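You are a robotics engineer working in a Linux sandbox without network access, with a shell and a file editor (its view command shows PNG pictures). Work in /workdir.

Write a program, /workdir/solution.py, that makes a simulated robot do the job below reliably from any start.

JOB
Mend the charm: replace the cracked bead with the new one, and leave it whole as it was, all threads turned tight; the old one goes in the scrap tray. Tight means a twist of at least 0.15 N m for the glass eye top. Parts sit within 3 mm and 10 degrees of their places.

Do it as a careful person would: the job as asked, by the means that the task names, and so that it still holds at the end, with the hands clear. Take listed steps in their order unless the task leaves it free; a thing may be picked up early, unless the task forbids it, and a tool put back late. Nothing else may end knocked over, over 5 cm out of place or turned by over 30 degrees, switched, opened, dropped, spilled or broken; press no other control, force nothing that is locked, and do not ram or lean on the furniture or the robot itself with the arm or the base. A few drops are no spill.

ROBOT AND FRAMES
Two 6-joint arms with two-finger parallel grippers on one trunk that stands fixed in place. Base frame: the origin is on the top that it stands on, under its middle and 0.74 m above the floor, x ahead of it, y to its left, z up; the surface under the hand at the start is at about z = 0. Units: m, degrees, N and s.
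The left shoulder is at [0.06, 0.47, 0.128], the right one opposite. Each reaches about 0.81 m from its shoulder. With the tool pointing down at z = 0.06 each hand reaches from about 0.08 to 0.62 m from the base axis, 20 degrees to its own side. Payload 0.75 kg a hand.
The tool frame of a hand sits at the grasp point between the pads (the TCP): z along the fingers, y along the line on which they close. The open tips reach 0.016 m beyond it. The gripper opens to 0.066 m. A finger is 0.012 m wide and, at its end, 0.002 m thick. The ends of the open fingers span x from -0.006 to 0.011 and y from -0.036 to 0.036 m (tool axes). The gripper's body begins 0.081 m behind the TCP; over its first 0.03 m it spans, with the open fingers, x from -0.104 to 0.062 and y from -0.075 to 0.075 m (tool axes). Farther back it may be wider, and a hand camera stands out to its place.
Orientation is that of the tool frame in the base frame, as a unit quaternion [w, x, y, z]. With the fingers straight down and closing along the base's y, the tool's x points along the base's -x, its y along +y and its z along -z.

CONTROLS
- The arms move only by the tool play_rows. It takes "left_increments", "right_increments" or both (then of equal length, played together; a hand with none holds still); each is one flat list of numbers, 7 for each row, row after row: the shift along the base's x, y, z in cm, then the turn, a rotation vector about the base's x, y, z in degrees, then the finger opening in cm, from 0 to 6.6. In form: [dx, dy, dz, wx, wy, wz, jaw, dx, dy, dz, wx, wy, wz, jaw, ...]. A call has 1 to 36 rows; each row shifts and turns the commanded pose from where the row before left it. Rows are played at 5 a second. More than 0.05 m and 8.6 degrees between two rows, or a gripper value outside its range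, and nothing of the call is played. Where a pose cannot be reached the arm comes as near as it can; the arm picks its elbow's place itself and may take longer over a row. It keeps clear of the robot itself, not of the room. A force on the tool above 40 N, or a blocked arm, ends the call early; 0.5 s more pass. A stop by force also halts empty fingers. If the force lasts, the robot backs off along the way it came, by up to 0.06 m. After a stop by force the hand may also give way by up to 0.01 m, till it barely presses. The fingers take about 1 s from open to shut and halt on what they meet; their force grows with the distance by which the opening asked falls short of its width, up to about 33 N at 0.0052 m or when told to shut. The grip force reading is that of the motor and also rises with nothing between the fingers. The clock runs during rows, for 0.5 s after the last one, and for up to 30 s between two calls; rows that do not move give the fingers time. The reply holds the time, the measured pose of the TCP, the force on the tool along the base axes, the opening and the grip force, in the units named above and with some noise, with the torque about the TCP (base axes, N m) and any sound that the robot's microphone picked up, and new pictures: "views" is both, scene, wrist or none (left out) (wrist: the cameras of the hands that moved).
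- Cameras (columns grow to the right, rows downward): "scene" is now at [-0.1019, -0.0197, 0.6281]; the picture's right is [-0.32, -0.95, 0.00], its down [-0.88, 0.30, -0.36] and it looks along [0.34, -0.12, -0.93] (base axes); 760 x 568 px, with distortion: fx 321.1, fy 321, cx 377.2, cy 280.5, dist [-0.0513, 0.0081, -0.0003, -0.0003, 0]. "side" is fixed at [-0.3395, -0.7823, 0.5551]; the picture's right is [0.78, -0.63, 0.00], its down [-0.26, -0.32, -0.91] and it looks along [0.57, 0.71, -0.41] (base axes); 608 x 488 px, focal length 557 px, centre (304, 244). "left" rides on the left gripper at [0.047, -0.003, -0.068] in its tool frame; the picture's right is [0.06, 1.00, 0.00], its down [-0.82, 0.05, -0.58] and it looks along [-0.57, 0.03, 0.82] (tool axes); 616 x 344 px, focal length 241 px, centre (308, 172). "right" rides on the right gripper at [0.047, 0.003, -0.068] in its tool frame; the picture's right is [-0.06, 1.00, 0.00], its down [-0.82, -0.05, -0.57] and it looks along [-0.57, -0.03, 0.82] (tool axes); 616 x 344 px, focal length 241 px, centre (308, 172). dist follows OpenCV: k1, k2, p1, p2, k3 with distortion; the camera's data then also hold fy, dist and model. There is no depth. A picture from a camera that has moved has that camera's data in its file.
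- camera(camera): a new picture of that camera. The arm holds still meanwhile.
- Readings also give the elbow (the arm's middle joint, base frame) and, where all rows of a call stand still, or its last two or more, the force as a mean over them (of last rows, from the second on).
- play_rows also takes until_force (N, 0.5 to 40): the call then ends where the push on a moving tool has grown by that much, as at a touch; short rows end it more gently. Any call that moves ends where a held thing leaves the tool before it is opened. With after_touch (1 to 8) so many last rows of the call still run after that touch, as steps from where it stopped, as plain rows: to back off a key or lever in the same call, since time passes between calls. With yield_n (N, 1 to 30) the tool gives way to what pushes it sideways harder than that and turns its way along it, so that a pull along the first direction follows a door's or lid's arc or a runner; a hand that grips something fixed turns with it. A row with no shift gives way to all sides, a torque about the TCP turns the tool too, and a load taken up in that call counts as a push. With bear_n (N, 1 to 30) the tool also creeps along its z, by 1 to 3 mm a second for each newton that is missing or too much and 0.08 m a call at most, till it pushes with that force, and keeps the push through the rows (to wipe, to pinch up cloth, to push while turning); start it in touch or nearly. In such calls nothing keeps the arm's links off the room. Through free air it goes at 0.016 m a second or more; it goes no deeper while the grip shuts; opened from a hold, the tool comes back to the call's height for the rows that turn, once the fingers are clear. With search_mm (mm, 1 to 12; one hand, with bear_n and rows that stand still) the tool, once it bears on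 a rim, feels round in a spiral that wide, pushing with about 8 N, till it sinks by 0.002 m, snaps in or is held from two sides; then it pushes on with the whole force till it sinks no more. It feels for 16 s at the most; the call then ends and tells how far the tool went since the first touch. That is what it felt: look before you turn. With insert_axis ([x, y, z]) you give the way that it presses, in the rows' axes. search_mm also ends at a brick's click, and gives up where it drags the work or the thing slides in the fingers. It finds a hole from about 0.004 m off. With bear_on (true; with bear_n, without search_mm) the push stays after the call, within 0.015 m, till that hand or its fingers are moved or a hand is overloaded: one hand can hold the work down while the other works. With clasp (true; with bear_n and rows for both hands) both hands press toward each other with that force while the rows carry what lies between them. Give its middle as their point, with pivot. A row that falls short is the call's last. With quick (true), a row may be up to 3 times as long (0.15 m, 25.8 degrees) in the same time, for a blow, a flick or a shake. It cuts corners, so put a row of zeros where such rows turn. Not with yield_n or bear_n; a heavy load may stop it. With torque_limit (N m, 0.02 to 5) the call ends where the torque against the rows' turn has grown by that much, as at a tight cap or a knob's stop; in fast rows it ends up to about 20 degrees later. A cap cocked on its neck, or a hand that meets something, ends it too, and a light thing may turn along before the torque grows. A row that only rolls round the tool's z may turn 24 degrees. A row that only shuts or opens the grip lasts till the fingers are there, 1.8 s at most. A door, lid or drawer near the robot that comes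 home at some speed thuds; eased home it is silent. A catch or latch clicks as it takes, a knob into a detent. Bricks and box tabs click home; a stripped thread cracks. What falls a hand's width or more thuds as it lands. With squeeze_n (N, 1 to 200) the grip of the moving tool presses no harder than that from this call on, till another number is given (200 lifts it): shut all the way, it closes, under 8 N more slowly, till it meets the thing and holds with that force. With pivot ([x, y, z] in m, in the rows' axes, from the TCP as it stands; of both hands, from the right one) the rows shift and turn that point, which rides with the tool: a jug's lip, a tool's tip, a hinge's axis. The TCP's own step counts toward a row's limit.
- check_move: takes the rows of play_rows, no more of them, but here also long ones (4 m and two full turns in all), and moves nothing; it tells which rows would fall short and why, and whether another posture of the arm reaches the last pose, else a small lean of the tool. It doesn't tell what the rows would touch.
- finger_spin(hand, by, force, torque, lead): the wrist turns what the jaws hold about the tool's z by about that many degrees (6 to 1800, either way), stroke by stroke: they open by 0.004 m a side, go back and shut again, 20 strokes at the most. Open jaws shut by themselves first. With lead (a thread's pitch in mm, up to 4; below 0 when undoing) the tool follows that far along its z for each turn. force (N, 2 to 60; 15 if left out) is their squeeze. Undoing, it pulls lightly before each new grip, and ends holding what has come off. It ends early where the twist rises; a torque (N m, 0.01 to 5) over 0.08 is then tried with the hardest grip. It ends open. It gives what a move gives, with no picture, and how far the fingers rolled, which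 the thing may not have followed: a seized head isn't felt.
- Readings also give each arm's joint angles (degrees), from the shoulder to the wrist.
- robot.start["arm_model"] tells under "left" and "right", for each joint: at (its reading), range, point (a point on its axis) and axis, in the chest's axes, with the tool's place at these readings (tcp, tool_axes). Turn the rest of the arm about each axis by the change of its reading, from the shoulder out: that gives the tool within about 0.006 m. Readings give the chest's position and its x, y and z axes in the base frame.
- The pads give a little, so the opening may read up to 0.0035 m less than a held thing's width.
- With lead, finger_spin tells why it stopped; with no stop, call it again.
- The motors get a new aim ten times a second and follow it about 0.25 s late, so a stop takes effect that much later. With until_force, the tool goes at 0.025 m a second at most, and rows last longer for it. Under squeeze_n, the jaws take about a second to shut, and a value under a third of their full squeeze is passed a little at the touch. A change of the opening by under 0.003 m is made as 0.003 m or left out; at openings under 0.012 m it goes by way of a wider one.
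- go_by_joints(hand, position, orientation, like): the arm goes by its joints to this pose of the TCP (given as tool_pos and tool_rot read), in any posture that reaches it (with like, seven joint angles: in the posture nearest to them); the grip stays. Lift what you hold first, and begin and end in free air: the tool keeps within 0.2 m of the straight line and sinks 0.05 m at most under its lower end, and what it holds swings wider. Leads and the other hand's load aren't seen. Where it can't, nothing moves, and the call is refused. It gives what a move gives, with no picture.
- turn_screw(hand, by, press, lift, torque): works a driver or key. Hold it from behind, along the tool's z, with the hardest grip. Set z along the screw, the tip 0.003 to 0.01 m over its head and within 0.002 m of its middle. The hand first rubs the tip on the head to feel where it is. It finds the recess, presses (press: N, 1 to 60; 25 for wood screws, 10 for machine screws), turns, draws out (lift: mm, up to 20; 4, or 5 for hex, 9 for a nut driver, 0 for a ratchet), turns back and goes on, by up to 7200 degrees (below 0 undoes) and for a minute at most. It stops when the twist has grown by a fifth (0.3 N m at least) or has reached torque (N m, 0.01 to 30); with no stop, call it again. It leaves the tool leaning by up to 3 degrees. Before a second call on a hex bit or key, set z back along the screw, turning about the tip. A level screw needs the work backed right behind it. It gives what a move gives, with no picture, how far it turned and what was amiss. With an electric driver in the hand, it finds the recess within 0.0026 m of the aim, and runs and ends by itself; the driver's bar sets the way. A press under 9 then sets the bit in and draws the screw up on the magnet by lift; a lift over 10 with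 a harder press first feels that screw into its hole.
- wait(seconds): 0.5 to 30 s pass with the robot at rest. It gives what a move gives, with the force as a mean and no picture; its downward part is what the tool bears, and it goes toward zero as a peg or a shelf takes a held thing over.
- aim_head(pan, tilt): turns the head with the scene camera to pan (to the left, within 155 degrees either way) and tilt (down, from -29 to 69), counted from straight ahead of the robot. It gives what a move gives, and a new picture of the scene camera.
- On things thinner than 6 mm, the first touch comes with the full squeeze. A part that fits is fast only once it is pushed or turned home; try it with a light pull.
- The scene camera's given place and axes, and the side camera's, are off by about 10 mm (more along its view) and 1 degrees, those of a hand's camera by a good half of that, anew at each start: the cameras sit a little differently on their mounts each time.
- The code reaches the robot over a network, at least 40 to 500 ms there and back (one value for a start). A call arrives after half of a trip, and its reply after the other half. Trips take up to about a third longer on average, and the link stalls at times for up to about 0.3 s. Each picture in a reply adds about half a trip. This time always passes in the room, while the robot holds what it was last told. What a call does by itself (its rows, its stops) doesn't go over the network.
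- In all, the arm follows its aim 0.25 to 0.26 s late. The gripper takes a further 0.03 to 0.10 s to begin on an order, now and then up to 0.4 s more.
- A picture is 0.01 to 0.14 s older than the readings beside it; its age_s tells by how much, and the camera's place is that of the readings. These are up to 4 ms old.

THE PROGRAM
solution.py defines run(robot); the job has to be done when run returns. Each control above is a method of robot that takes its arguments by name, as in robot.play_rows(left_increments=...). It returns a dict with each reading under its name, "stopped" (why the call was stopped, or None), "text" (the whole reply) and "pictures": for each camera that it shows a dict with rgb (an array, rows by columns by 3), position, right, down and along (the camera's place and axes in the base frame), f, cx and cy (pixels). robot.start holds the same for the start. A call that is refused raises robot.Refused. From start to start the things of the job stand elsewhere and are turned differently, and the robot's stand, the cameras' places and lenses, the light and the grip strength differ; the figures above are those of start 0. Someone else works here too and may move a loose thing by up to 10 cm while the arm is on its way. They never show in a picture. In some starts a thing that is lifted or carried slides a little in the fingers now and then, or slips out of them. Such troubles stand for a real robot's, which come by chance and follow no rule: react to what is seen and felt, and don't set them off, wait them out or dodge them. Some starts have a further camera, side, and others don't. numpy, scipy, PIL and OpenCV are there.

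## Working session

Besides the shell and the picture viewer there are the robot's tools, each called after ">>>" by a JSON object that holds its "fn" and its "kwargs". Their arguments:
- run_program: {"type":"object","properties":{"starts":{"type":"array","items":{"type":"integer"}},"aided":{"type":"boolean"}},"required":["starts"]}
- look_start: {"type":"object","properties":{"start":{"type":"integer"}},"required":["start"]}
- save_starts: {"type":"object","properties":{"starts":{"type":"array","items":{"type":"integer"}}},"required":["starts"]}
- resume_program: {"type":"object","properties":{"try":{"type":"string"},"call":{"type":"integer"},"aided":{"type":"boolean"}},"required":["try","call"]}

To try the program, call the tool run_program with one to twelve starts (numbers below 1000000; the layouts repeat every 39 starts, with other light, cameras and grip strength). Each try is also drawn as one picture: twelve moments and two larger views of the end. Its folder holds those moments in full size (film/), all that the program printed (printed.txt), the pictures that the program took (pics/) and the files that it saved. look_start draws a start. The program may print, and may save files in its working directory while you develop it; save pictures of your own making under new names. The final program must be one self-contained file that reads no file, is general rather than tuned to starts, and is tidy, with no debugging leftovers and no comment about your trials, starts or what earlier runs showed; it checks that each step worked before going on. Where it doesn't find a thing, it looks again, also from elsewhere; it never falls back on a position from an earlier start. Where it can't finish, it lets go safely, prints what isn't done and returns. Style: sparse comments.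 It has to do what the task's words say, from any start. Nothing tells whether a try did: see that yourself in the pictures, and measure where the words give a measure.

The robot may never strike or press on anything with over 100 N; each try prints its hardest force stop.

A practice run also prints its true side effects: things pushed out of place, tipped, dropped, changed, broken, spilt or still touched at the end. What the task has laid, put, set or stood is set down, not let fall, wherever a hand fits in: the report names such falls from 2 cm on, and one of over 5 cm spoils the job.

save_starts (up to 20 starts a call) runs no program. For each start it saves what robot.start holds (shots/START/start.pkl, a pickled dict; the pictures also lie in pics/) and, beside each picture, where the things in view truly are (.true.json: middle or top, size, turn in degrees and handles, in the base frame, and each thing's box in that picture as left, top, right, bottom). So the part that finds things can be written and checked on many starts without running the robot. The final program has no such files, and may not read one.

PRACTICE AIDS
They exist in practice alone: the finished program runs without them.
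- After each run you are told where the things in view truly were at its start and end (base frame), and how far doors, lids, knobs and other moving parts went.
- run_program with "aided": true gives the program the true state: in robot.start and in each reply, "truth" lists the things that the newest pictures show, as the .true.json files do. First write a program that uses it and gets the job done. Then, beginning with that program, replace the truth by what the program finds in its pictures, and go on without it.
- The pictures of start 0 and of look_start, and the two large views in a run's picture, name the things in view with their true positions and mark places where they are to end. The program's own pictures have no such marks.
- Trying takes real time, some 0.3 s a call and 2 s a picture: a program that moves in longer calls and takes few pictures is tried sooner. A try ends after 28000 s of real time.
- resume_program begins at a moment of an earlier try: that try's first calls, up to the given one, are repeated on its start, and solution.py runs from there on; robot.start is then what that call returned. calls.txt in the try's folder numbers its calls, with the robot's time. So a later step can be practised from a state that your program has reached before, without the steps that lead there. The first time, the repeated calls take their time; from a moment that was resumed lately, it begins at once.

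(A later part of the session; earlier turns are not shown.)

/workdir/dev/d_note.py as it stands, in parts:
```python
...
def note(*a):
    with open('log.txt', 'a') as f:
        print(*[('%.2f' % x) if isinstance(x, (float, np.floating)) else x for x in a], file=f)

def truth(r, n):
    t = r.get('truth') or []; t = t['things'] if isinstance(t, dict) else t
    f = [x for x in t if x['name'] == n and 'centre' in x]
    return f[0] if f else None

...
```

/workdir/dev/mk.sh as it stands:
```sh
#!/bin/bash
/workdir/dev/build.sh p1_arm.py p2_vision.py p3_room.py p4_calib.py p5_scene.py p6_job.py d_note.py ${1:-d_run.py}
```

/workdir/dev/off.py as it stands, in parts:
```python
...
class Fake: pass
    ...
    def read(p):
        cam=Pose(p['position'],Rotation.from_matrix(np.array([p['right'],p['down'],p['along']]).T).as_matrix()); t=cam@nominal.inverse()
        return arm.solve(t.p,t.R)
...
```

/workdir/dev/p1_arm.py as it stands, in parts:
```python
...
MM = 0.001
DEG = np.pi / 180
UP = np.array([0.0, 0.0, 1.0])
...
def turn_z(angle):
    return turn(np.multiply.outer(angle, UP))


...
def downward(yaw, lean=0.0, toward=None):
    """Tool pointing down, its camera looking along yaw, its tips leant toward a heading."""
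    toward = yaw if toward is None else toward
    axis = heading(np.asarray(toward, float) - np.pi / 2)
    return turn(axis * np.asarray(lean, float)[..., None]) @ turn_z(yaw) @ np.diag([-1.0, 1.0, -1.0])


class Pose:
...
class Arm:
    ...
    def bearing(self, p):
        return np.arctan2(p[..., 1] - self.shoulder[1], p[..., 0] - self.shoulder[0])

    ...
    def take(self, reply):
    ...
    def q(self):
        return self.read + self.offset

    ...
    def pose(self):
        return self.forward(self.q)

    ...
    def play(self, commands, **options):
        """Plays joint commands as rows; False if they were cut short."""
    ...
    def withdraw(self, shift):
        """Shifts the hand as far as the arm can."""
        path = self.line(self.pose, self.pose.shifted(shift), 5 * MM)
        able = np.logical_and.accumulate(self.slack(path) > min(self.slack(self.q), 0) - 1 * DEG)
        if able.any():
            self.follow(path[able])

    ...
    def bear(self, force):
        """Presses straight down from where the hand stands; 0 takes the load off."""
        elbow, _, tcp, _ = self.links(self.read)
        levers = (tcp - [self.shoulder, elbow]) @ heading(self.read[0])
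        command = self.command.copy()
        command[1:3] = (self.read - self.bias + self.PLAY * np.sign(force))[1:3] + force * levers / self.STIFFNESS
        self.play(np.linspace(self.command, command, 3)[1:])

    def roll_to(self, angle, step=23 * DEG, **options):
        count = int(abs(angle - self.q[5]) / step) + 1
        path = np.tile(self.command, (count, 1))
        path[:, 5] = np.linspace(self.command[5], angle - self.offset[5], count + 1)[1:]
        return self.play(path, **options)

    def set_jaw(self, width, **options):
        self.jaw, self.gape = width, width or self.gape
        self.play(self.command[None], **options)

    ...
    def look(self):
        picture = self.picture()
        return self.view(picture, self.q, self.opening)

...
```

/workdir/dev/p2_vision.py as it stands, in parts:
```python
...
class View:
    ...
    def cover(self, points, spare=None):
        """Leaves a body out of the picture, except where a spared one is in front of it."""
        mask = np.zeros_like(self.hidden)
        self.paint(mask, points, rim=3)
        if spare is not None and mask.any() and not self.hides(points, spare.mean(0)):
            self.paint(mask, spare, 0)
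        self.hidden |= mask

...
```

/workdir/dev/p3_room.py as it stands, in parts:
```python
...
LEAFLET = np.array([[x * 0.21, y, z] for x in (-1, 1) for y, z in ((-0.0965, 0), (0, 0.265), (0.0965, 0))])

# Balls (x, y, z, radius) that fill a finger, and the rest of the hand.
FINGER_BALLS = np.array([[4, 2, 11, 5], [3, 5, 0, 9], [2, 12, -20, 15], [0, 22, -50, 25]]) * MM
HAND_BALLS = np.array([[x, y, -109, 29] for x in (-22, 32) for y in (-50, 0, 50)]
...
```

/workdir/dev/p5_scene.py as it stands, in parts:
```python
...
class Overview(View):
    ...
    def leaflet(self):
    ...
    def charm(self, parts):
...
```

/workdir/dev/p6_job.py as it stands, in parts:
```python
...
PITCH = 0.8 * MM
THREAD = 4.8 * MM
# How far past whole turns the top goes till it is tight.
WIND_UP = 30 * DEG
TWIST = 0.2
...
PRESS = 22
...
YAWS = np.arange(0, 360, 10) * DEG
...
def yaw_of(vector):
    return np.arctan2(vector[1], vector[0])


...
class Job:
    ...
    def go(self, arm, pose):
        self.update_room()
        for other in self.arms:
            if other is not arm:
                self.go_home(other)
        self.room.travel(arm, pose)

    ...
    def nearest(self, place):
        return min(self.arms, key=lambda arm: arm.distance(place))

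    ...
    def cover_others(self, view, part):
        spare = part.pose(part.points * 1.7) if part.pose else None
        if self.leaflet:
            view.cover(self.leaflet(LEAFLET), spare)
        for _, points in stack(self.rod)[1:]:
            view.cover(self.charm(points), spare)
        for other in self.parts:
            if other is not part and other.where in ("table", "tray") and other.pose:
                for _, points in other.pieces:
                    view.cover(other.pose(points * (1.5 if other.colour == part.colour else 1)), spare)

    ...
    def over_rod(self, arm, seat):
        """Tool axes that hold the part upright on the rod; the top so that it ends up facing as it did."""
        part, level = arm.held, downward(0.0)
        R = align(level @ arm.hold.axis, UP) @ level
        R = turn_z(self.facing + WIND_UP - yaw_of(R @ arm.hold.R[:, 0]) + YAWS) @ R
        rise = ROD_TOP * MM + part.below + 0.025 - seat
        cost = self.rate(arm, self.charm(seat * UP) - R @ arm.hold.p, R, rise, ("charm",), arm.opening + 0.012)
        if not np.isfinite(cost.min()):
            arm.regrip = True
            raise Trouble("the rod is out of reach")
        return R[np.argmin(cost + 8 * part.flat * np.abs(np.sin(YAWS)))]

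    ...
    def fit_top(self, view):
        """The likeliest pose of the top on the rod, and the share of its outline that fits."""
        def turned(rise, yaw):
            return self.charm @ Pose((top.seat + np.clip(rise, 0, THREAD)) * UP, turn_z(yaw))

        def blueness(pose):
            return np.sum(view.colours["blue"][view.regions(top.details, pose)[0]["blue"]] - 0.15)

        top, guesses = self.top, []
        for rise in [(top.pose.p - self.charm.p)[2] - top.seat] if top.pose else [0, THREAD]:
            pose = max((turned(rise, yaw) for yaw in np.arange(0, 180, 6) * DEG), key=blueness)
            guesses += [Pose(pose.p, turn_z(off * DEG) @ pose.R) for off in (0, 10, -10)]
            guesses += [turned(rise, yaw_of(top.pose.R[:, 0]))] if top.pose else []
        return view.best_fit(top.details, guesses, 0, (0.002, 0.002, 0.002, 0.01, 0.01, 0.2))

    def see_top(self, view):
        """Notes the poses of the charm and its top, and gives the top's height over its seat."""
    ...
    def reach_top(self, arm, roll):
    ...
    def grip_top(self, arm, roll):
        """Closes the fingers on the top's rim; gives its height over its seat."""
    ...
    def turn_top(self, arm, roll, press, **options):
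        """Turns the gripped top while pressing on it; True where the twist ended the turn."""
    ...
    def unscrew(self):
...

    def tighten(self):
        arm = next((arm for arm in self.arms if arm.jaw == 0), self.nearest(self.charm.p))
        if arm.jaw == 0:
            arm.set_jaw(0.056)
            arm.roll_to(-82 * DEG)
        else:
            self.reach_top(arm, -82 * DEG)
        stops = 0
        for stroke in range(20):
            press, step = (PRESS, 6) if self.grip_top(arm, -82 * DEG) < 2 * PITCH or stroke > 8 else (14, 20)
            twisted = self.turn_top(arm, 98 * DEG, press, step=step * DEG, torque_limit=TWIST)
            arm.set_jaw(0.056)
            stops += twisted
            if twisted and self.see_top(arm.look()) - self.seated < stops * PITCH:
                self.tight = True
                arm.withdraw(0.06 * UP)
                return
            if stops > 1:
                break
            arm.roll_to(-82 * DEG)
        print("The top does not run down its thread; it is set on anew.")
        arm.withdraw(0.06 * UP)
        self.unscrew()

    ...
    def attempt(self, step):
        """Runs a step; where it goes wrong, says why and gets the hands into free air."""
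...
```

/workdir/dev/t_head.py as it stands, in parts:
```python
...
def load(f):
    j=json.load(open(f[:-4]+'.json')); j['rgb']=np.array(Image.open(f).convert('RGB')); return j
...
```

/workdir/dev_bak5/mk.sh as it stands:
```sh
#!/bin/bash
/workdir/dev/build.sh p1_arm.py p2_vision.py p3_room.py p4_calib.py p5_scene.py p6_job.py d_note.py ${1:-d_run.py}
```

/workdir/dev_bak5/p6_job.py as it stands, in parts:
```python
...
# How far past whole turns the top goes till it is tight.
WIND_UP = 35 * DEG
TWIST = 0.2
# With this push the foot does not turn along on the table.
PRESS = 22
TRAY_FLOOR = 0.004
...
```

```bash
cd /workdir; python3 - <<'E'
import re,glob
for r in sorted(glob.glob('runs/02[23]_start*')):
    t=open(r+'/log.txt').read()
    p=re.findall(r'placed .* yaw (-?\d+) \| foot .* yaw (-?\d+)',t); q=re.findall(r'turned True .* yaw (-?\d+) \| foot .* yaw (-?\d+)',t)
    if p and q:
        a=int(p[-1][0])-int(p[-1][1]); b=int(q[-1][0])-int(q[-1][1]); print(r[5:],'wind',(a-b)%180,'stops',len(q),end=' | ')
E
echo; cat dev/x_twist.py; ls runs | head -30 | tr '\n' ' '; grep -l twist runs/*/log.txt runs/*/printed.txt 2>/dev/null | head; cat runs/021_start17/log.txt | head -60 | cut -c1-170
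```

```text
022_start10 wind 27 stops 1 | 022_start15 wind 26 stops 1 | 022_start2 wind 27 stops 1 | 022_start20 wind 28 stops 1 | 022_start21 wind 23 stops 1 | 022_start22 wind 26 stops 1 | 022_start24 wind 28 stops 1 | 022_start25 wind 29 stops 1 | 022_start29 wind 26 stops 1 | 022_start31 wind 28 stops 1 | 022_start32 wind 25 stops 1 | 023_start39 wind 26 stops 1 | 023_start40 wind 24 stops 1 | 023_start42 wind 30 stops 1 | 023_start43 wind 26 stops 1 | 023_start44 wind 28 stops 1 | 023_start45 wind 24 stops 1 | 023_start47 wind 28 stops 1 | 023_start56 wind 30 stops 1 | 023_start72 wind 28 stops 1 | 023_start74 wind 25 stops 1 | 023_start75 wind 29 stops 1 | 
np.set_printoptions(precision=2,suppress=True,linewidth=200)
arm=job.nearest(job.charm.p)
arm.get_in_step()
job.reach_top(arm,0)
def steps(d,n):
    for k in range(n):
        c=arm.command.copy(); c[5]+=d*DEG
        arm.play(c[None])
        a,b=truth(arm.reply,'glass eye top'),truth(arm.reply,'charm foot')
        note('   step cmd %.2f read %.2f'%(arm.command[5]/DEG,arm.read[5]/DEG),'F',arm.force,'T',arm.torque,a and a['yaw'],b and b['yaw'])
job.grip_top(arm,0)
for press,d,n in ((0,1.5,8),(0,-1.5,3),(15,1.5,10),(30,1.5,12),(30,-1.5,22)):
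    note('press',press,d)
    arm.bear(press); steps(d,n); arm.look(); note(rel(arm.reply,'glass eye top'))
arm.bear(0); arm.set_jaw(0.056); arm.withdraw(0.06*UP)
job.checked=True
003_start0 004_start13 005_start1 005_start5 006_start13 007_start13 008_start13 009_start13 010_start13 010_start2 010_start5 011_start24 011_start35 011_start6 012_start1 012_start2 012_start20 012_start25 012_start34 012_start35 013_start0 013_start38 013_start5 014_start38 014_start5 014_start9 015_start38 015_start5 016_start0 016_start1 == call 259 clock 0 [('crac', 'tray'), ('new ', 'hand'), ('whit', 'table'), ('carn', 'table'), ('glas', 'table')]
  held new bead [ 2.5 -0.1  6.7] [-0.3 -0.3] 0.94 30.20
  charm 0 [ 83.9 173.9   0.6] [-0.1 -0.4] 0.85
   arrive [  0   5  13  18 -40  28] [-18  23  23  22 -35  24] [-57  85  31   0 -24 -63]
  held new bead [ 3.1 -0.1  6.1] [-0.8 -0.6] 0.84 30.20
  charm 0 [ 83.9 173.4   0.5] [-0.1 -0.3] 0.83
  miss [ 0.2 -0.4  1.7] TRUE rel [  0.    1.  165.5] tilt 0.0 yaw 56 | foot z 0.5 tilt 0.0 yaw -97
   lower [-0.3 -0.7  1.2] [ 0.6 -0.1  1.4]
   lower [-0.6 -1.   1. ] [ 0.  -1.4  0.9]
   lower [-0.4 -0.9  1.1] [ 1.  -0.1  1.5]
   lower [-0.6 -1.   1.2] [-0.7 -0.4  1.5]
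   lower [-0.6 -1.2  1.1] [ 0.5 -0.6  1. ]
   lower [-0.6 -1.   0.4] [0.9 0.3 1.3]
   lower [-0.8 -0.9  0.2] [1.3 0.4 2. ]
lowered [-0.8 -0.2 -9.8] [1.3 0.4 2. ]
   lower [-0.7 -1.4  1.2] [-0.1 -0.7  0.2]
   lower [-0.8 -1.7  0.8] [ 0.5 -0.4  1. ]
   lower [-0.7 -1.9  0.5] [0.3 0.  0.2]
   lower [-0.8 -1.7  1.4] [ 0.7 -0.8  0.9]
   lower [-0.8 -2.   1.7] [-0.6 -0.1  3.4]
set down new bead False -2.42 [ 1.6 -0.1  6.9]
  charm 0 [ 83.9 173.3   0.6] [-0.2 -0.3] 0.85
on rod {'brass': 0.24524715542793274, 'foot': 0.960060715675354, 'teal': 0.9102433919906616, 'violet': 0.686274528503418} TRUE rel [-1.  -1.  85.5] tilt 0.0 yaw 56 | foot
== call 284 clock 454.40 [('crac', 'tray'), ('whit', 'table'), ('carn', 'table'), ('glas', 'table')]
  see white spacer 3 1.42 [252.8 283.2   7.3] [-0.  0.  1.] 0.38 ([0.25, 0.293, 0.006], -47.0, 0)
grasp white spacer left 0.04 0.00
  see white spacer 3 1.35 [252.9 282.9   7.4] [-0. -0.  1.] 0.04 ([0.25, 0.293, 0.006], -47.0, 0)
  see white spacer 3 1.40 [252.9 282.8   6. ] [ 0. -0.  1.] 1.00 ([0.25, 0.293, 0.006], -47.0, 0)
grip white spacer 22.60 [0.6 0.4 0.1]
  held white spacer [ 2.8  0.  12.5] [-1.2 -0.3] 0.64 22.60
== call 297 clock 473.40 [('crac', 'tray'), ('whit', 'hand'), ('carn', 'table'), ('glas', 'table')]
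  held white spacer [ 3.  -0.1 12.1] [-1.2 -0.3] 0.66 22.60
  charm 0 [ 83.9 173.5   0.8] [-0.3 -0.6] 0.84
   arrive [ 20  27 -33  16   9  20] [ -2  19 -14   7 -10  72] [-77  69  50  26 -36 -99]
  held white spacer [ 3.  -0.1 11.9] [-1.2 -0.3] 0.69 22.60
  charm 0 [ 83.7 173.1   0.8] [-0.3 -0.4] 0.87
  miss [-0.5  0.9  0.2] TRUE rel [  0.   -2.  158.5] tilt 1.0 yaw -98 | foot z 0.5 tilt 0.0 yaw -97
   arrive [ 36   3 -32 -16  35   4] [-19   9 -13  27  17 -13] [-79  82  40  31 -43 -48]
  held white spacer [ 3.1 -0.2 11.9] [-1.2 -0.3] 0.70 22.60
  charm 0 [ 83.6 173.5   1. ] [-0.4 -0.5] 0.85
  miss [-0.2  0.2  0. ] TRUE rel [ -1.   -1.  158.5] tilt 1.0 yaw -98 | foot z 0.5 tilt 0.0 yaw -97
   lower [-0.2 -1.   0.3] [-0.1 -1.5  1. ]
   lower [-0.3 -0.1  0.4] [-0.6  0.3  1.2]
   lower [ 0.2 -0.   0.2] [ 0.8 -0.5  1.9]
   lower [ 0.  -0.2  0.4] [ 0.2 -0.3  0.8]
   lower [ 0.1 -0.   0.2] [ 0.1 -0.1  2.1]
   lower [ 0.2 -0.2  0.3] [0.1 0.  1.9]
   lower [ 0.2  0.2 -0.5] [-0.2 -0.2  2. ]
lowered [  0.5   0.1 -10.5] [-0.2 -0.2  2. ]
   lower [ 0.2 -0.   0.7] [0.4 0.1 2. ]
   lower [ 0.3 -0.3  0.8] [ 0.3 -0.2  0.6]
   lower [ 0.3 -0.1  0.7] [ 0.6 -0.2  1.5]
set down white spacer False -0.40 [0.  1.3 4.9]
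  charm 0 [ 83.5 173.1   0.8] [-0.2 -0.5] 0.81
on rod {'brass': 0.25641027092933655, 'foot': 0.9580175280570984, 'teal': 0.8038049936294556, 'violet': 0.7099811434745789, 'white': 0.8725928664207458} TRUE rel [  0.   
```

```bash
cd /workdir; f=$(grep -l "step cmd" runs/*/log.txt); echo $f; grep -E "step cmd|press|TRUE" $f | sed -E 's/F \[.* ([-0-9.]+) *\] T \[.* ([-0-9.]+) *\]/Fz \1 Tz \2/' | cut -c1-110 | head -70
```

```text
runs/020_start6/log.txt
press 0 1.50
   step cmd 34.80 read 34.74 Fz -0.5 Tz 0.02 -58.00 -112.00
   step cmd 36.30 read 36.23 Fz -0.3 Tz 0.02 -60.00 -114.00
   step cmd 37.80 read 37.41 Fz -0.3 Tz 0.03 -61.00 -115.00
   step cmd 39.30 read 38.74 Fz 0.6 Tz 0.01 -62.00 -116.00
   step cmd 40.80 read 40.51 Fz 0.1 Tz 0.04 -64.00 -118.00
   step cmd 42.30 read 41.66 Fz -0.6 Tz 0.03 -65.00 -119.00
   step cmd 43.80 read 43.22 Fz -0.1 Tz 0.04 -67.00 -121.00
   step cmd 45.30 read 44.53 Fz -0.4 Tz 0.03 -68.00 -122.00
TRUE rel [  1.    0.  167.5] tilt 0.0 yaw -68 | foot z 0.5 tilt 0.0 yaw -122
press 0 -1.50
   step cmd 43.80 read 44.21 Fz -0.5 Tz 0.01 -68.00 -122.00
   step cmd 42.30 read 42.44 Fz -0.2 Tz -0.02 -66.00 -120.00
   step cmd 40.80 read 41.01 Fz 0.3 Tz 0. -64.00 -118.00
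TRUE rel [  0.    0.  167.5] tilt 0.0 yaw -64 | foot z 0.5 tilt 0.0 yaw -118
press 15 1.50
   step cmd 42.30 read 41.13 Fz 17.9 Tz 0.12 -64.00 -119.00
   step cmd 43.80 read 42.34 Fz 20. Tz 0.19 -66.00 -120.00
   step cmd 45.30 read 43.84 Fz 19.4 Tz 0.25 -67.00 -121.00
   step cmd 46.80 read 45.24 Fz 18.3 Tz 0.17 -69.00 -122.00
   step cmd 48.30 read 46.87 Fz 18.2 Tz 0.17 -70.00 -123.00
   step cmd 49.80 read 48.60 Fz 18. Tz 0.2 -72.00 -125.00
   step cmd 51.30 read 50.09 Fz 16.8 Tz 0.16 -73.00 -126.00
   step cmd 52.80 read 51.25 Fz 17.8 Tz 0.2 -74.00 -127.00
   step cmd 54.30 read 52.56 Fz 17.2 Tz 0.25 -76.00 -128.00
   step cmd 55.80 read 53.99 Fz 16.9 Tz 0.3 -77.00 -128.00
TRUE rel [  0.    0.  166.5] tilt 0.0 yaw -77 | foot z 0.5 tilt 0.0 yaw -129
press 30 1.50
   step cmd 57.30 read 55.03 Fz 37.8 Tz 0.3 -78.00 -129.00
   step cmd 58.80 read 56.42 Fz 37.5 Tz 0.3 -79.00 -129.00
   step cmd 60.30 read 57.86 Fz 37.7 Tz 0.32 -81.00 -129.00
   step cmd 61.80 read 59.47 Fz 37. Tz 0.35 -82.00 -129.00
   step cmd 63.30 read 60.68 Fz 37.4 Tz 0.34 -83.00 -129.00
   step cmd 64.80 read 62.14 Fz 38.5 Tz 0.35 -85.00 -129.00
   step cmd 66.30 read 63.66 Fz 35.6 Tz 0.39 -86.00 -129.00
   step cmd 67.80 read 65.00 Fz 35. Tz 0.37 -88.00 -129.00
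   step cmd 69.30 read 66.28 Fz 33.2 Tz 0.39 -89.00 -129.00
   step cmd 70.80 read 67.79 Fz 33.4 Tz 0.43 -91.00 -129.00
   step cmd 72.30 read 69.18 Fz 33.6 Tz 0.42 -92.00 -129.00
   step cmd 73.80 read 70.77 Fz 34.6 Tz 0.47 -93.00 -129.00
TRUE rel [  0.    0.  166.5] tilt 0.0 yaw -94 | foot z 0.5 tilt 0.0 yaw -130
press 30 -1.50
   step cmd 69.85 read 71.20 Fz 3. Tz -0.2 -94.00 -130.00
   step cmd 68.35 read 69.53 Fz 0.1 Tz -0.16 -92.00 -128.00
   step cmd 66.85 read 67.79 Fz -0.1 Tz -0.21 -91.00 -126.00
   step cmd 65.35 read 66.21 Fz 0.3 Tz -0.14 -89.00 -125.00
   step cmd 63.85 read 64.98 Fz 0.8 Tz -0.18 -88.00 -124.00
   step cmd 62.35 read 63.16 Fz -0.3 Tz -0.1 -86.00 -122.00
   step cmd 60.85 read 61.53 Fz -0.2 Tz -0.07 -84.00 -120.00
   step cmd 59.35 read 59.97 Fz -0.4 Tz -0.07 -83.00 -119.00
   step cmd 57.85 read 58.41 Fz -1.1 Tz -0.1 -81.00 -117.00
   step cmd 56.35 read 57.37 Fz 2.3 Tz -0.16 -80.00 -116.00
   step cmd 54.85 read 55.64 Fz 1.3 Tz -0.13 -78.00 -115.00
   step cmd 53.35 read 53.92 Fz -0.4 Tz -0.11 -77.00 -113.00
   step cmd 51.85 read 52.51 Fz -0.1 Tz -0.11 -75.00 -112.00
   step cmd 50.35 read 51.24 Fz 0.7 Tz -0.1 -74.00 -110.00
   step cmd 48.85 read 49.71 Fz 2.2 Tz -0.19 -72.00 -109.00
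   step cmd 47.35 read 48.77 Fz 4.7 Tz -0.25 -72.00 -108.00
   step cmd 45.85 read 47.10 Fz 2.8 Tz -0.17 -70.00 -107.00
   step cmd 44.35 read 45.44 Fz 1.8 Tz -0.13 -68.00 -105.00
   step cmd 42.85 read 43.57 Fz 0.6 Tz -0.14 -66.00 -103.00
   step cmd 41.35 read 42.21 Fz 2.4 Tz -0.16 -65.00 -102.00
   step cmd 39.85 read 40.74 Fz 1. Tz -0.17 -64.00 -101.00
   step cmd 38.35 read 39.70 Fz 3.5 Tz -0.19 -62.00 -100.00
TRUE rel [  0.    0.  166.5] tilt 0.0 yaw -62 | foot z 0.5 tilt 0.0 yaw -99
```

```bash
cd /workdir; python3 - <<'E'
def sub(f,a,b):
    s=open(f).read(); assert s.count(a)==1,(f,a,s.count(a)); open(f,'w').write(s.replace(a,b))
J='dev/p6_job.py'
sub(J,'WIND_UP = 30 * DEG','WIND_UP = 29 * DEG')
sub(J,'''    def tighten(self):
''','''    def tighten(self):
        """The top is tight where the twist stops it on its seat, facing as it did or as at the stop before."""
''')
sub(J,'''        stops = 0
        for stroke in range(20):''','''        stops = [self.facing]
        for stroke in range(22):''')
sub(J,'''            stops += twisted
            if twisted and self.see_top(arm.look()) - self.seated < stops * PITCH:
                self.tight = True
                arm.withdraw(0.06 * UP)
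                return
            if stops > 1:
                break
''','''            if twisted:
                rise = self.see_top(arm.look()) - self.seated
                stops.append(yaw_of(self.top.pose.R[:, 0]))
                note("stop", rise / MM, np.array(stops) / DEG)
                if rise < 2 * PITCH and abs(np.sin(stops[-1] - stops[-2])) < np.sin(13 * DEG):
                    self.tight = True
                    arm.withdraw(0.06 * UP)
                    return
                if len(stops) > 4:
                    break
''')
E
dev/mk.sh; echo '{"troubles": 8, "leave": 1, "state": "/workdir/runs/023_start73/state_230.pkl"}' > dev/conf.json; sed -n '/def tighten/,/def can_thread/p' dev/p6_job.py; ls runs/023_start40/state_* | sort -t_ -k3 -n | tail -2
```

```text
    def tighten(self):
        """The top is tight where the twist stops it on its seat, facing as it did or as at the stop before."""
        arm = next((arm for arm in self.arms if arm.jaw == 0), self.nearest(self.charm.p))
        if arm.jaw == 0:
            arm.set_jaw(0.056)
            arm.roll_to(-82 * DEG)
        else:
            self.reach_top(arm, -82 * DEG)
        stops = [self.facing]
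        for stroke in range(22):
            press, step = (PRESS, 6) if self.grip_top(arm, -82 * DEG) < 2 * PITCH or stroke > 8 else (14, 20)
            twisted = self.turn_top(arm, 98 * DEG, press, step=step * DEG, torque_limit=TWIST)
            arm.set_jaw(0.056)
            if twisted:
                rise = self.see_top(arm.look()) - self.seated
                stops.append(yaw_of(self.top.pose.R[:, 0]))
                note("stop", rise / MM, np.array(stops) / DEG)
                if rise < 2 * PITCH and abs(np.sin(stops[-1] - stops[-2])) < np.sin(13 * DEG):
                    self.tight = True
                    arm.withdraw(0.06 * UP)
                    return
                if len(stops) > 4:
                    break
            arm.roll_to(-82 * DEG)
        print("The top does not run down its thread; it is set on anew.")
        arm.withdraw(0.06 * UP)
        self.unscrew()

    # ---- the order of work

    def can_thread(self, arm):
runs/023_start40/state_445.pkl
runs/023_start40/state_549.pkl
```

>>> {"fn": "resume_program", "kwargs": {"try": "023_start73", "call": 230, "aided": true}}

```text
start 73: the program ran to its end; ended at 859 s after 285 calls; force stops 0; side effects: none; picture: runs/024_start73/film.png
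truly, at the start (base frame, m): charm foot middle [0.17, 0.002, 0.074], turned -107.0 degrees; amethyst bead middle [0.17, 0.002, 0.044], turned -107.0 degrees; brass spacer middle [0.17, 0.002, 0.065], turned -107.0 degrees; new bead middle [0.346, -0.277, 0.016], turned 143.0 degrees; white spacer middle [0.17, 0.002, 0.106], turned -107.0 degrees; carnelian bead middle [0.17, 0.002, 0.125], turned -107.0 degrees; glass eye top middle [0.17, 0.002, 0.167], turned -107.0 degrees; cracked bead middle [0.17, 0.002, 0.085], turned -107.0 degrees; scrap tray top [0.138, 0.155, 0.004], turned -102.0 degrees; scrap tray middle [0.138, 0.155, 0.013], turned -102.0 degrees; leaflet middle [0.422, -0.047, 0.133], turned -97.0 degrees; sealed bead pot middle [0.5, -0.54, 0.039], turned -90.0 degrees; sealed bead pot middle [0.52, -0.45, 0.039], turned -90.0 degrees; bead peg board middle [0.149, -0.249, 0.011], turned -64.0 degrees
truly, at the end (base frame, m): charm foot middle [0.166, 0.006, 0.074], turned -106.0 degrees; amethyst bead middle [0.166, 0.006, 0.044], turned -106.0 degrees; brass spacer middle [0.166, 0.006, 0.065], turned -106.0 degrees; new bead middle [0.166, 0.006, 0.085], turned -86.0 degrees; white spacer middle [0.166, 0.006, 0.106], turned -92.0 degrees; carnelian bead middle [0.167, 0.006, 0.125], turned -102.0 degrees; glass eye top middle [0.166, 0.006, 0.167], turned 75.0 degrees; cracked bead middle [0.139, 0.16, 0.019], turned -105.0 degrees; scrap tray top [0.138, 0.155, 0.004], turned -102.0 degrees; sealed bead pot middle [0.5, -0.54, 0.039], turned -90.0 degrees; sealed bead pot middle [0.51, 0.45, 0.039], turned -90.0 degrees; sealed bead pot middle [0.52, -0.45, 0.039], turned -90.0 degrees; bead peg board middle [0.149, -0.249, 0.011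], turned -64.0 degrees
END checked True troubles 0 clock 859.1 calls 515
```

```bash
cd /workdir; python3 - <<'E'
def sub(f,a,b):
    s=open(f).read(); assert s.count(a)==1,(f,a,s.count(a)); open(f,'w').write(s.replace(a,b))
J='dev/p6_job.py'
sub(J,'''        top, guesses = self.top, []
        for rise in [(top.pose.p - self.charm.p)[2] - top.seat] if top.pose else [0, THREAD]:
            pose = max((turned(rise, yaw) for yaw in np.arange(0, 180, 6) * DEG), key=blueness)
            guesses += [Pose(pose.p, turn_z(off * DEG) @ pose.R) for off in (0, 10, -10)]
            guesses += [turned(rise, yaw_of(top.pose.R[:, 0]))] if top.pose else []
''','''        top, guesses = self.top, []
        last = yaw_of(top.pose.R[:, 0]) if top.pose else 0
        for rise in [(top.pose.p - self.charm.p)[2] - top.seat] if top.pose else [0, THREAD]:
            pose = max((turned(rise, last + off * DEG) for off in range(-90, 90, 6)), key=blueness)
            guesses += [turned(rise, last)] + [Pose(pose.p, turn_z(off * DEG) @ pose.R) for off in (0, 10, -10)]
''')
sub(J,'''cost + 8 * part.flat * np.abs(np.sin(YAWS)))]''','''cost + part.flat * (8 * np.abs(np.sin(YAWS)) - 0.09 * np.cos(YAWS)))]''')
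E
cat > dev/x_twist.py <<'E'
np.set_printoptions(precision=2,suppress=True,linewidth=200)
arm=job.nearest(job.charm.p)
job.reach_top(arm,0)
def steps(d,n):
    for k in range(n):
        c=arm.command.copy(); c[5]+=d*DEG
        arm.play(np.array([c,c,c]),views='wrist')
        a,b=truth(arm.reply,'glass eye top'),truth(arm.reply,'charm foot')
        note('   step cmd %.2f read %.2f Fz %.0f Tz %.2f'%(arm.command[5]/DEG,arm.read[5]/DEG,arm.force[2],arm.torque[2]),a and a['yaw'],b and b['yaw'])
job.grip_top(arm,0)
for press,d,n in ((0,0.8,3),(26,0.8,22)):
    note('press',press,d)
    arm.bear(press); steps(d,n)
arm.bear(0); arm.set_jaw(0.056); arm.withdraw(0.06*UP)
job.checked=True
E
dev/mk.sh; echo '{"troubles": 2, "state": "/workdir/runs/023_start40/state_549.pkl", "exec": "/workdir/dev/x_twist.py"}' > dev/conf.json; grep -E "grasp new|bore|park new|set down new|^stop|TROUBLE" runs/024_start73/log.txt | cut -c1-150
```

```text
bore 0 0 (array([ 0.5, -0.4,  0.8]), np.float64(35.6335223635929))
grasp new bead right 3.78 38.00
set down new bead False -1.26 [0.9 2.1 6.6]
stop stopped in row 5 (left hand): the torque grew by the amount asked; the commanded pose is now the mea
stop -0.40 [73.3 75.6]
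```

>>> {"fn": "resume_program", "kwargs": {"try": "023_start40", "call": 549, "aided": true}}

```text
start 40: the program ran to its end; ended at 869 s after 42 calls; force stops 0; side effects: none; picture: runs/025_start40/film.png
truly, at the start (base frame, m): charm foot middle [0.129, -0.046, 0.074], turned -138.0 degrees; amethyst bead middle [0.129, -0.046, 0.044], turned -138.0 degrees; brass spacer middle [0.129, -0.046, 0.065], turned -138.0 degrees; new bead middle [-0.017, -0.233, 0.016], turned 100.0 degrees; white spacer middle [0.129, -0.046, 0.106], turned -138.0 degrees; carnelian bead middle [0.129, -0.046, 0.125], turned -138.0 degrees; glass eye top middle [0.129, -0.046, 0.167], turned -138.0 degrees; cracked bead middle [0.129, -0.046, 0.085], turned -138.0 degrees; scrap tray top [0.127, 0.149, 0.004], turned -55.0 degrees; leaflet middle [0.484, -0.108, 0.133], turned -92.0 degrees; scrap tray middle [0.127, 0.149, 0.013], turned -55.0 degrees; bead peg board middle [0.086, -0.264, 0.011], turned -92.0 degrees
truly, at the end (base frame, m): charm foot middle [0.127, -0.048, 0.074], turned -142.0 degrees; amethyst bead middle [0.127, -0.048, 0.043], turned -143.0 degrees; brass spacer middle [0.127, -0.048, 0.065], turned -144.0 degrees; new bead middle [0.127, -0.048, 0.085], turned 28.0 degrees; white spacer middle [0.127, -0.048, 0.106], turned -144.0 degrees; carnelian bead middle [0.127, -0.049, 0.125], turned -145.0 degrees; glass eye top middle [0.127, -0.048, 0.167], turned 30.0 degrees; cracked bead middle [0.13, 0.151, 0.019], turned -136.0 degrees; scrap tray top [0.127, 0.149, 0.004], turned -55.0 degrees; scrap tray middle [0.127, 0.149, 0.013], turned -55.0 degrees; bead peg board middle [0.086, -0.264, 0.011], turned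 -92.0 degrees; sealed bead pot middle [0.51, 0.4, 0.039], turned -90.0 degrees; leaflet middle [0.484, -0.108, 0.133], turned -92.0 degrees
END checked True troubles 0 clock 869.4 calls 591
```

```bash
cd /workdir; grep -E "step cmd|press" runs/025_start40/log.txt | awk '{if($1=="step") printf "%s rel %d\n",$0,$(NF-1)-$NF; else print}'
```

```text
press 0 0.80
   step cmd -53.83 read -53.79 Fz 0 Tz 0.00 46.00 -137.00 rel 183
   step cmd -53.03 read -53.11 Fz -2 Tz 0.03 46.00 -138.00 rel 184
   step cmd -52.23 read -52.44 Fz -1 Tz 0.04 45.00 -138.00 rel 183
press 26 0.80
   step cmd -51.43 read -52.29 Fz 29 Tz 0.12 45.00 -138.00 rel 183
   step cmd -50.63 read -52.03 Fz 28 Tz 0.20 45.00 -138.00 rel 183
   step cmd -49.83 read -51.04 Fz 34 Tz 0.23 44.00 -138.00 rel 182
   step cmd -49.03 read -50.72 Fz 26 Tz 0.22 44.00 -138.00 rel 182
   step cmd -48.23 read -49.85 Fz 26 Tz 0.24 43.00 -138.00 rel 181
   step cmd -47.43 read -49.07 Fz 25 Tz 0.22 42.00 -139.00 rel 181
   step cmd -46.63 read -48.20 Fz 26 Tz 0.20 41.00 -139.00 rel 180
   step cmd -45.83 read -47.53 Fz 27 Tz 0.21 41.00 -139.00 rel 180
   step cmd -45.03 read -45.75 Fz 22 Tz 0.08 40.00 -139.00 rel 179
   step cmd -44.23 read -45.58 Fz 18 Tz 0.19 40.00 -139.00 rel 179
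   step cmd -43.43 read -45.33 Fz 17 Tz 0.21 40.00 -139.00 rel 179
   step cmd -42.63 read -44.65 Fz 17 Tz 0.25 39.00 -139.00 rel 178
   step cmd -41.83 read -43.65 Fz 21 Tz 0.26 38.00 -139.00 rel 177
   step cmd -41.03 read -43.16 Fz 18 Tz 0.21 38.00 -139.00 rel 177
   step cmd -40.23 read -41.99 Fz 18 Tz 0.25 37.00 -139.00 rel 176
   step cmd -39.43 read -41.45 Fz 19 Tz 0.26 36.00 -140.00 rel 176
   step cmd -38.63 read -40.73 Fz 19 Tz 0.29 36.00 -140.00 rel 176
   step cmd -37.83 read -39.56 Fz 20 Tz 0.24 34.00 -140.00 rel 174
   step cmd -37.03 read -39.14 Fz 20 Tz 0.31 34.00 -140.00 rel 174
   step cmd -36.23 read -38.44 Fz 20 Tz 0.29 33.00 -140.00 rel 173
   step cmd -35.43 read -37.61 Fz 21 Tz 0.29 33.00 -140.00 rel 173
   step cmd -34.63 read -36.79 Fz 20 Tz 0.29 32.00 -141.00 rel 173
```

```bash
cd /workdir; python3 - <<'E'
def sub(f,a,b):
    s=open(f).read(); assert s.count(a)==1,(f,a,s.count(a)); open(f,'w').write(s.replace(a,b))
J='dev/p6_job.py'
sub(J,'''WIND_UP = 29 * DEG
TWIST = 0.2
''','''WIND_UP = 35 * DEG
# The twist (N m) at which the top counts as seated, and the turn that is added then.
TWIST, FINISH = 0.2, 10 * DEG
''')
s=open(J).read(); i=s.index('        stops = [self.facing]\n'); j=s.index('    # ---- the order of work')
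s=s[:i]+'''        stops = [self.facing + FINISH]
        for stroke in range(22):
            press, step = (PRESS, 6) if self.grip_top(arm, -82 * DEG) < 2 * PITCH or stroke > 8 else (14, 20)
            if self.turn_top(arm, 98 * DEG, press, step=step * DEG, torque_limit=TWIST):
                rise = self.see_top(arm.look()) - self.seated
                stops.append(yaw_of(self.top.pose.R[:, 0]))
                note("seat", rise / MM, np.array(stops) / DEG)
                self.tight = rise < 2 * PITCH and abs(np.sin(stops[-1] - stops[-2])) < np.sin(13 * DEG)
            if self.tight:
                self.turn_top(arm, arm.q[5] + FINISH, PRESS, step=3 * DEG)
            arm.set_jaw(0.056)
            if self.tight or len(stops) > 4:
                break
            arm.roll_to(-82 * DEG)
        arm.withdraw(0.06 * UP)
        if not self.tight:
            print("The top does not run down its thread; it is set on anew.")
            self.unscrew()

'''+s[j:]
open(J,'w').write(s)
x=open('dev/x_twist.py').read()
open('dev/x_twist2.py','w').write('job.tighten()\n'+x.replace('(26,0.8,22)','(26,0.8,12)'))
E
dev/mk.sh; echo '{"troubles": 2, "state": "/workdir/runs/023_start40/state_445.pkl", "exec": "/workdir/dev/x_twist2.py"}' > dev/conf.json
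```

```text
(no output)
```

>>> {"fn": "resume_program", "kwargs": {"try": "023_start40", "call": 445, "aided": true}}

```text
start 40: the program ran to its end; ended at 863 s after 143 calls; force stops 0; side effects: none; picture: runs/026_start40/film.png
truly, at the start (base frame, m): charm foot middle [0.129, -0.046, 0.074], turned -138.0 degrees; amethyst bead middle [0.129, -0.046, 0.044], turned -138.0 degrees; brass spacer middle [0.129, -0.046, 0.065], turned -138.0 degrees; new bead middle [-0.017, -0.233, 0.016], turned 100.0 degrees; white spacer middle [0.129, -0.046, 0.106], turned -138.0 degrees; carnelian bead middle [0.129, -0.046, 0.125], turned -138.0 degrees; glass eye top middle [0.129, -0.046, 0.167], turned -138.0 degrees; cracked bead middle [0.129, -0.046, 0.085], turned -138.0 degrees; scrap tray top [0.127, 0.149, 0.004], turned -55.0 degrees; leaflet middle [0.484, -0.108, 0.133], turned -92.0 degrees; scrap tray middle [0.127, 0.149, 0.013], turned -55.0 degrees; bead peg board middle [0.086, -0.264, 0.011], turned -92.0 degrees
truly, at the end (base frame, m): charm foot middle [0.128, -0.047, 0.074], turned -142.0 degrees; amethyst bead middle [0.128, -0.047, 0.043], turned -143.0 degrees; brass spacer middle [0.128, -0.047, 0.065], turned -143.0 degrees; new bead middle [0.127, -0.047, 0.085], turned 28.0 degrees; white spacer middle [0.128, -0.047, 0.106], turned -143.0 degrees; carnelian bead middle [0.128, -0.047, 0.125], turned -144.0 degrees; glass eye top middle [0.128, -0.047, 0.167], turned 28.0 degrees; cracked bead middle [0.13, 0.151, 0.019], turned -136.0 degrees; scrap tray top [0.127, 0.149, 0.004], turned -55.0 degrees; scrap tray middle [0.127, 0.149, 0.013], turned -55.0 degrees; bead peg board middle [0.086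, -0.264, 0.011], turned -92.0 degrees; sealed bead pot middle [0.51, 0.4, 0.039], turned -90.0 degrees; leaflet middle [0.484, -0.108, 0.133], turned -92.0 degrees
END checked True troubles 0 clock 862.8 calls 588
```

```bash
cd /workdir; grep -E "turned|seat|  top" runs/026_start40/log.txt | tail -9 | cut -c1-190; grep -E "step cmd|press" runs/026_start40/log.txt | awk '{if($1=="step") printf "%s rel %d\n",$0,$(NF-1)-$NF; else print}'
```

```text
  turned False 97.07 [ 0.4 -3.  24.3] [ 0.5  2.2 16.6] [18.  1. 10.] TRUE rel [  0.    0.  166.5] tilt 0.0 yaw 74 | foot z 0.5 tilt 0.0 yaw -137
  top -0.84 -105.79 0.97
  turned True -54.10 [ 0.8  0.1 29.8] [ 0.  -0.7  3.7] [ 20. -13. -19.] TRUE rel [  0.    0.  166.5] tilt 0.0 yaw 46 | foot z 0.5 tilt 0.0 yaw -137
  top -1.07 -133.89 0.99
seat 0.13 [  52.2 -133.9]
  turned False -47.93 [-0.4 -0.4 24.7] [ 0.4  0.9 25.5] [ 7. -1. 28.] TRUE rel [  0.    0.  166.5] tilt 0.0 yaw 39 | foot z 0.5 tilt 0.0 yaw -137
  top -1.13 38.63 0.83
  top -1.55 38.74 0.91
  top -1.10 38.76 0.99
press 0 0.80
   step cmd -45.68 read -46.08 Fz 1 Tz 0.02 38.00 -137.00 rel 175
   step cmd -44.88 read -45.09 Fz -2 Tz 0.02 37.00 -138.00 rel 175
   step cmd -44.08 read -44.36 Fz -2 Tz 0.03 37.00 -139.00 rel 176
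press 26 0.80
   step cmd -43.28 read -44.02 Fz 34 Tz 0.11 36.00 -139.00 rel 175
   step cmd -42.48 read -43.74 Fz 33 Tz 0.19 36.00 -139.00 rel 175
   step cmd -41.68 read -43.17 Fz 32 Tz 0.21 36.00 -139.00 rel 175
   step cmd -40.88 read -42.66 Fz 31 Tz 0.28 35.00 -140.00 rel 175
   step cmd -40.08 read -42.14 Fz 30 Tz 0.30 35.00 -140.00 rel 175
   step cmd -39.28 read -41.37 Fz 31 Tz 0.30 34.00 -140.00 rel 174
   step cmd -38.48 read -40.45 Fz 31 Tz 0.32 33.00 -140.00 rel 173
   step cmd -37.68 read -39.93 Fz 28 Tz 0.31 33.00 -140.00 rel 173
   step cmd -36.88 read -39.01 Fz 31 Tz 0.28 32.00 -140.00 rel 172
   step cmd -36.08 read -38.08 Fz 31 Tz 0.33 31.00 -140.00 rel 171
   step cmd -35.28 read -37.67 Fz 30 Tz 0.37 31.00 -140.00 rel 171
   step cmd -34.48 read -37.00 Fz 29 Tz 0.31 30.00 -140.00 rel 170
```

```bash
cd /workdir; grep -H "see glass eye top" runs/*/log.txt | grep -E ", (8[0-9]|9[0-9]|7[0-9]|10[0-9])\)$" | cut -d: -f1 | uniq -c; grep -H "see white spacer" runs/*/log.txt | grep -E ", (8[0-9]|9[0-9])\)$" | cut -d: -f1 | uniq -c; for r in 023_start39 023_start47 023_start43 023_start72; do echo $r; grep "==" runs/$r/log.txt | grep "('glas', 'hand')" | cut -c1-110; done
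python3 - <<'E'
def sub(f,a,b):
    s=open(f).read(); assert s.count(a)==1,(f,a,s.count(a)); open(f,'w').write(s.replace(a,b))
sub('dev/p3_room.py','''
# Balls (x''','''PRINTED = LEAFLET * [1, 0.85, 0.85] + 0.04 * UP

# Balls (x''')
sub('dev/p6_job.py','view.cover(self.leaflet(LEAFLET), spare)','view.cover(self.leaflet(PRINTED), spare)')
E
cat > dev/x_drop.py <<'E'
import json
conf=json.load(open('/workdir/dev/conf.json'))
arm=next(a for a in job.arms if a.held)
job.go(arm,Pose(np.array(conf['at']),downward(arm.bearing(np.array(conf['at']))+conf.get('yaw',0)*DEG,conf.get('lean',0)*DEG)))
def drop():
    arm.jaw=0.066; arm.play(arm.command[None]); arm.take(robot.wait(seconds=2)); arm.set_jaw(0.0)
job.attempt(drop)
E
dev/mk.sh
```

```text
023_start39
== call 150 clock 264.50 [('new ', 'table'), ('glas', 'hand')]
== call 388 clock 654.70 [('crac', 'tray'), ('glas', 'hand')]
023_start47
== call 146 clock 225.20 [('new ', 'table'), ('glas', 'hand')]
== call 383 clock 532.20 [('crac', 'tray'), ('glas', 'hand')]
023_start43
== call 146 clock 241.50 [('new ', 'table'), ('glas', 'hand')]
== call 395 clock 591.10 [('crac', 'tray'), ('glas', 'hand')]
023_start72
== call 149 clock 237.60 [('new ', 'table'), ('glas', 'hand')]
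== call 387 clock 601.90 [('crac', 'tray'), ('glas', 'hand')]
```

```bash
cd /workdir; echo '{"troubles": 6, "steps": 14, "state": "/workdir/runs/023_start39/state_388.pkl", "exec": "/workdir/dev/x_drop.py", "at": [0.27, 0.13, 0.14], "lean": 15, "yaw": 30}' > dev/conf.json
```

```text
(no output)
```

>>> {"fn": "resume_program", "kwargs": {"try": "023_start39", "call": 388, "aided": true}}

```text
start 39: the program ran to its end; ended at 761 s after 50 calls; force stops 0; side effects: none; picture: runs/027_start39/film.png
truly, at the start (base frame, m): charm foot middle [0.137, 0.022, 0.074], turned -89.0 degrees; amethyst bead middle [0.137, 0.022, 0.044], turned -89.0 degrees; brass spacer middle [0.137, 0.022, 0.065], turned -89.0 degrees; new bead middle [0.026, -0.31, 0.027], turned 138.0 degrees; white spacer middle [0.137, 0.022, 0.106], turned -89.0 degrees; carnelian bead middle [0.137, 0.022, 0.125], turned -89.0 degrees; glass eye top middle [0.137, 0.022, 0.167], turned -89.0 degrees; cracked bead middle [0.137, 0.022, 0.085], turned -89.0 degrees; scrap tray top [0.156, 0.185, 0.004], turned -75.0 degrees; sealed bead pot middle [0.46, 0.45, 0.039], turned -90.0 degrees; sealed bead pot middle [0.45, -0.54, 0.039], turned -90.0 degrees; sealed bead pot middle [0.47, -0.45, 0.039], turned -90.0 degrees; scrap tray middle [0.156, 0.185, 0.013], turned -75.0 degrees
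truly, at the end (base frame, m): charm foot middle [0.133, 0.024, 0.074], turned -83.0 degrees; amethyst bead middle [0.132, 0.024, 0.044], turned -83.0 degrees; brass spacer middle [0.132, 0.024, 0.065], turned -83.0 degrees; new bead middle [0.132, 0.024, 0.086], turned 129.0 degrees; white spacer middle [0.133, 0.023, 0.106], turned 57.0 degrees; carnelian bead middle [0.133, 0.024, 0.125], turned -94.0 degrees; glass eye top middle [0.24, 0.139, 0.015], turned 161.0 degrees; cracked bead middle [0.152, 0.185, 0.019], turned -63.0 degrees; scrap tray top [0.155, 0.185, 0.004], turned -75.0 degrees; scrap tray middle [0.155, 0.185, 0.013], turned -75.0 degrees; leaflet middle [0.345, -0.015, 0.133], turned -91.0 degrees; sealed bead pot middle [0.45, -0.54, 0.039], turned -90.0 degrees; sealed bead pot middle [0.47, -0.45, 0.039], turned -90.0 degrees; sealed bead pot middle [0.46, 0.45, 0.039], turned -90.0 degrees
Trouble: the glass eye top has slipped out of the fingers.
Trouble: the glass eye top has moved.
Trouble: the glass eye top can't be gripped where it is.
Trouble: the glass eye top has moved.
Trouble: the glass eye top has moved.
Trouble: the glass eye top has moved.
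Trouble: the glass eye top can't be gripped where it is.
Trouble: the glass eye top can't be gripped where it is.
END checked False troubles 7 clock 760.9 calls 438
```

```bash
cd /workdir; grep -v "  spot" runs/027_start39/log.txt | cut -c1-190; python3 dev/looks.py 2 027_start39:396-412
```

```text
TROUBLE the glass eye top has slipped out of the fingers at call 392 
== call 394 clock 668.60 [('crac', 'tray'), ('glas', 'table')]
find glass eye top [array([240.5, 142. ,  14. ])]
== call 397 clock 675.50 [('crac', 'tray'), ('glas', 'table')]
  see glass eye top 1 0 ([0.24, 0.139, 0.015], 161.0, 78)
  see glass eye top 6 0.99 [246.1 146.2  39.3] [-0.  0.  1.] 0.31 ([0.24, 0.139, 0.015], 161.0, 78)
grasp glass eye top left 3.98 30.00
  see glass eye top 1 0 ([0.24, 0.139, 0.015], 161.0, 78)
TROUBLE the glass eye top has moved at call 404 
== call 405 clock 693.50 [('crac', 'tray'), ('glas', 'table')]
  see glass eye top 1 0 ([0.24, 0.139, 0.015], 161.0, 78)
  see glass eye top 8 0.96 [242.9 153.7  34.5] [0. 0. 1.] 0.13 ([0.24, 0.139, 0.015], 161.0, 78)
grasp glass eye top left inf 0.01
TROUBLE the glass eye top can't be gripped where it is at call 409 
== call 409 clock 700.50 [('crac', 'tray'), ('glas', 'table')]
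  see glass eye top 1 0 ([0.24, 0.139, 0.015], 161.0, 78)
  see glass eye top 9 0.98 [246.1 148.2  39.8] [-0.  0.  1.] 0.41 ([0.24, 0.139, 0.015], 161.0, 78)
grasp glass eye top left 3.94 30.00
  see glass eye top 1 0 ([0.24, 0.139, 0.015], 161.0, 78)
TROUBLE the glass eye top has moved at call 415 
== call 416 clock 715.60 [('crac', 'tray'), ('glas', 'table')]
  see glass eye top 2 0.69 [241.9 141.9  17.1] [ 0.4  0.2 -0.9] 152.28 ([0.24, 0.139, 0.015], 161.0, 78)
  see glass eye top 12 1.08 [246.2 147.6  39.2] [-0.  0.  1.] 0.33 ([0.24, 0.139, 0.015], 161.0, 78)
grasp glass eye top left 4.10 30.00
  see glass eye top 1 0 ([0.24, 0.139, 0.015], 161.0, 78)
TROUBLE the glass eye top has moved at call 422 
== call 423 clock 731.40 [('crac', 'tray'), ('glas', 'table')]
  see glass eye top 1 0 ([0.24, 0.139, 0.015], 161.0, 78)
  see glass eye top 6 1.03 [246.7 147.4  39.2] [-0. -0.  1.] 0.14 ([0.24, 0.139, 0.015], 161.0, 78)
grasp glass eye top left 4.07 30.00
  see glass eye top 1 0 ([0.24, 0.139, 0.015], 161.0, 78)
TROUBLE the glass eye top has moved at call 429 
== call 430 clock 747.20 [('crac', 'tray'), ('glas', 'table')]
  see glass eye top 1 0 ([0.24, 0.139, 0.015], 161.0, 78)
  see glass eye top 7 1.03 [246.8 148.3  38.1] [ 0. -0.  1.] 0.31 ([0.24, 0.139, 0.015], 161.0, 78)
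grasp glass eye top left inf 0.01
TROUBLE the glass eye top can't be gripped where it is at call 434 
== call 434 clock 754.30 [('crac', 'tray'), ('glas', 'table')]
  see glass eye top 1 0 ([0.24, 0.139, 0.015], 161.0, 78)
  see glass eye top 7 1.04 [246.9 147.6  38.2] [-0.  0.  1.] 0.09 ([0.24, 0.139, 0.015], 161.0, 78)
grasp glass eye top left inf 0.00
TROUBLE the glass eye top can't be gripped where it is at call 438 
6
```

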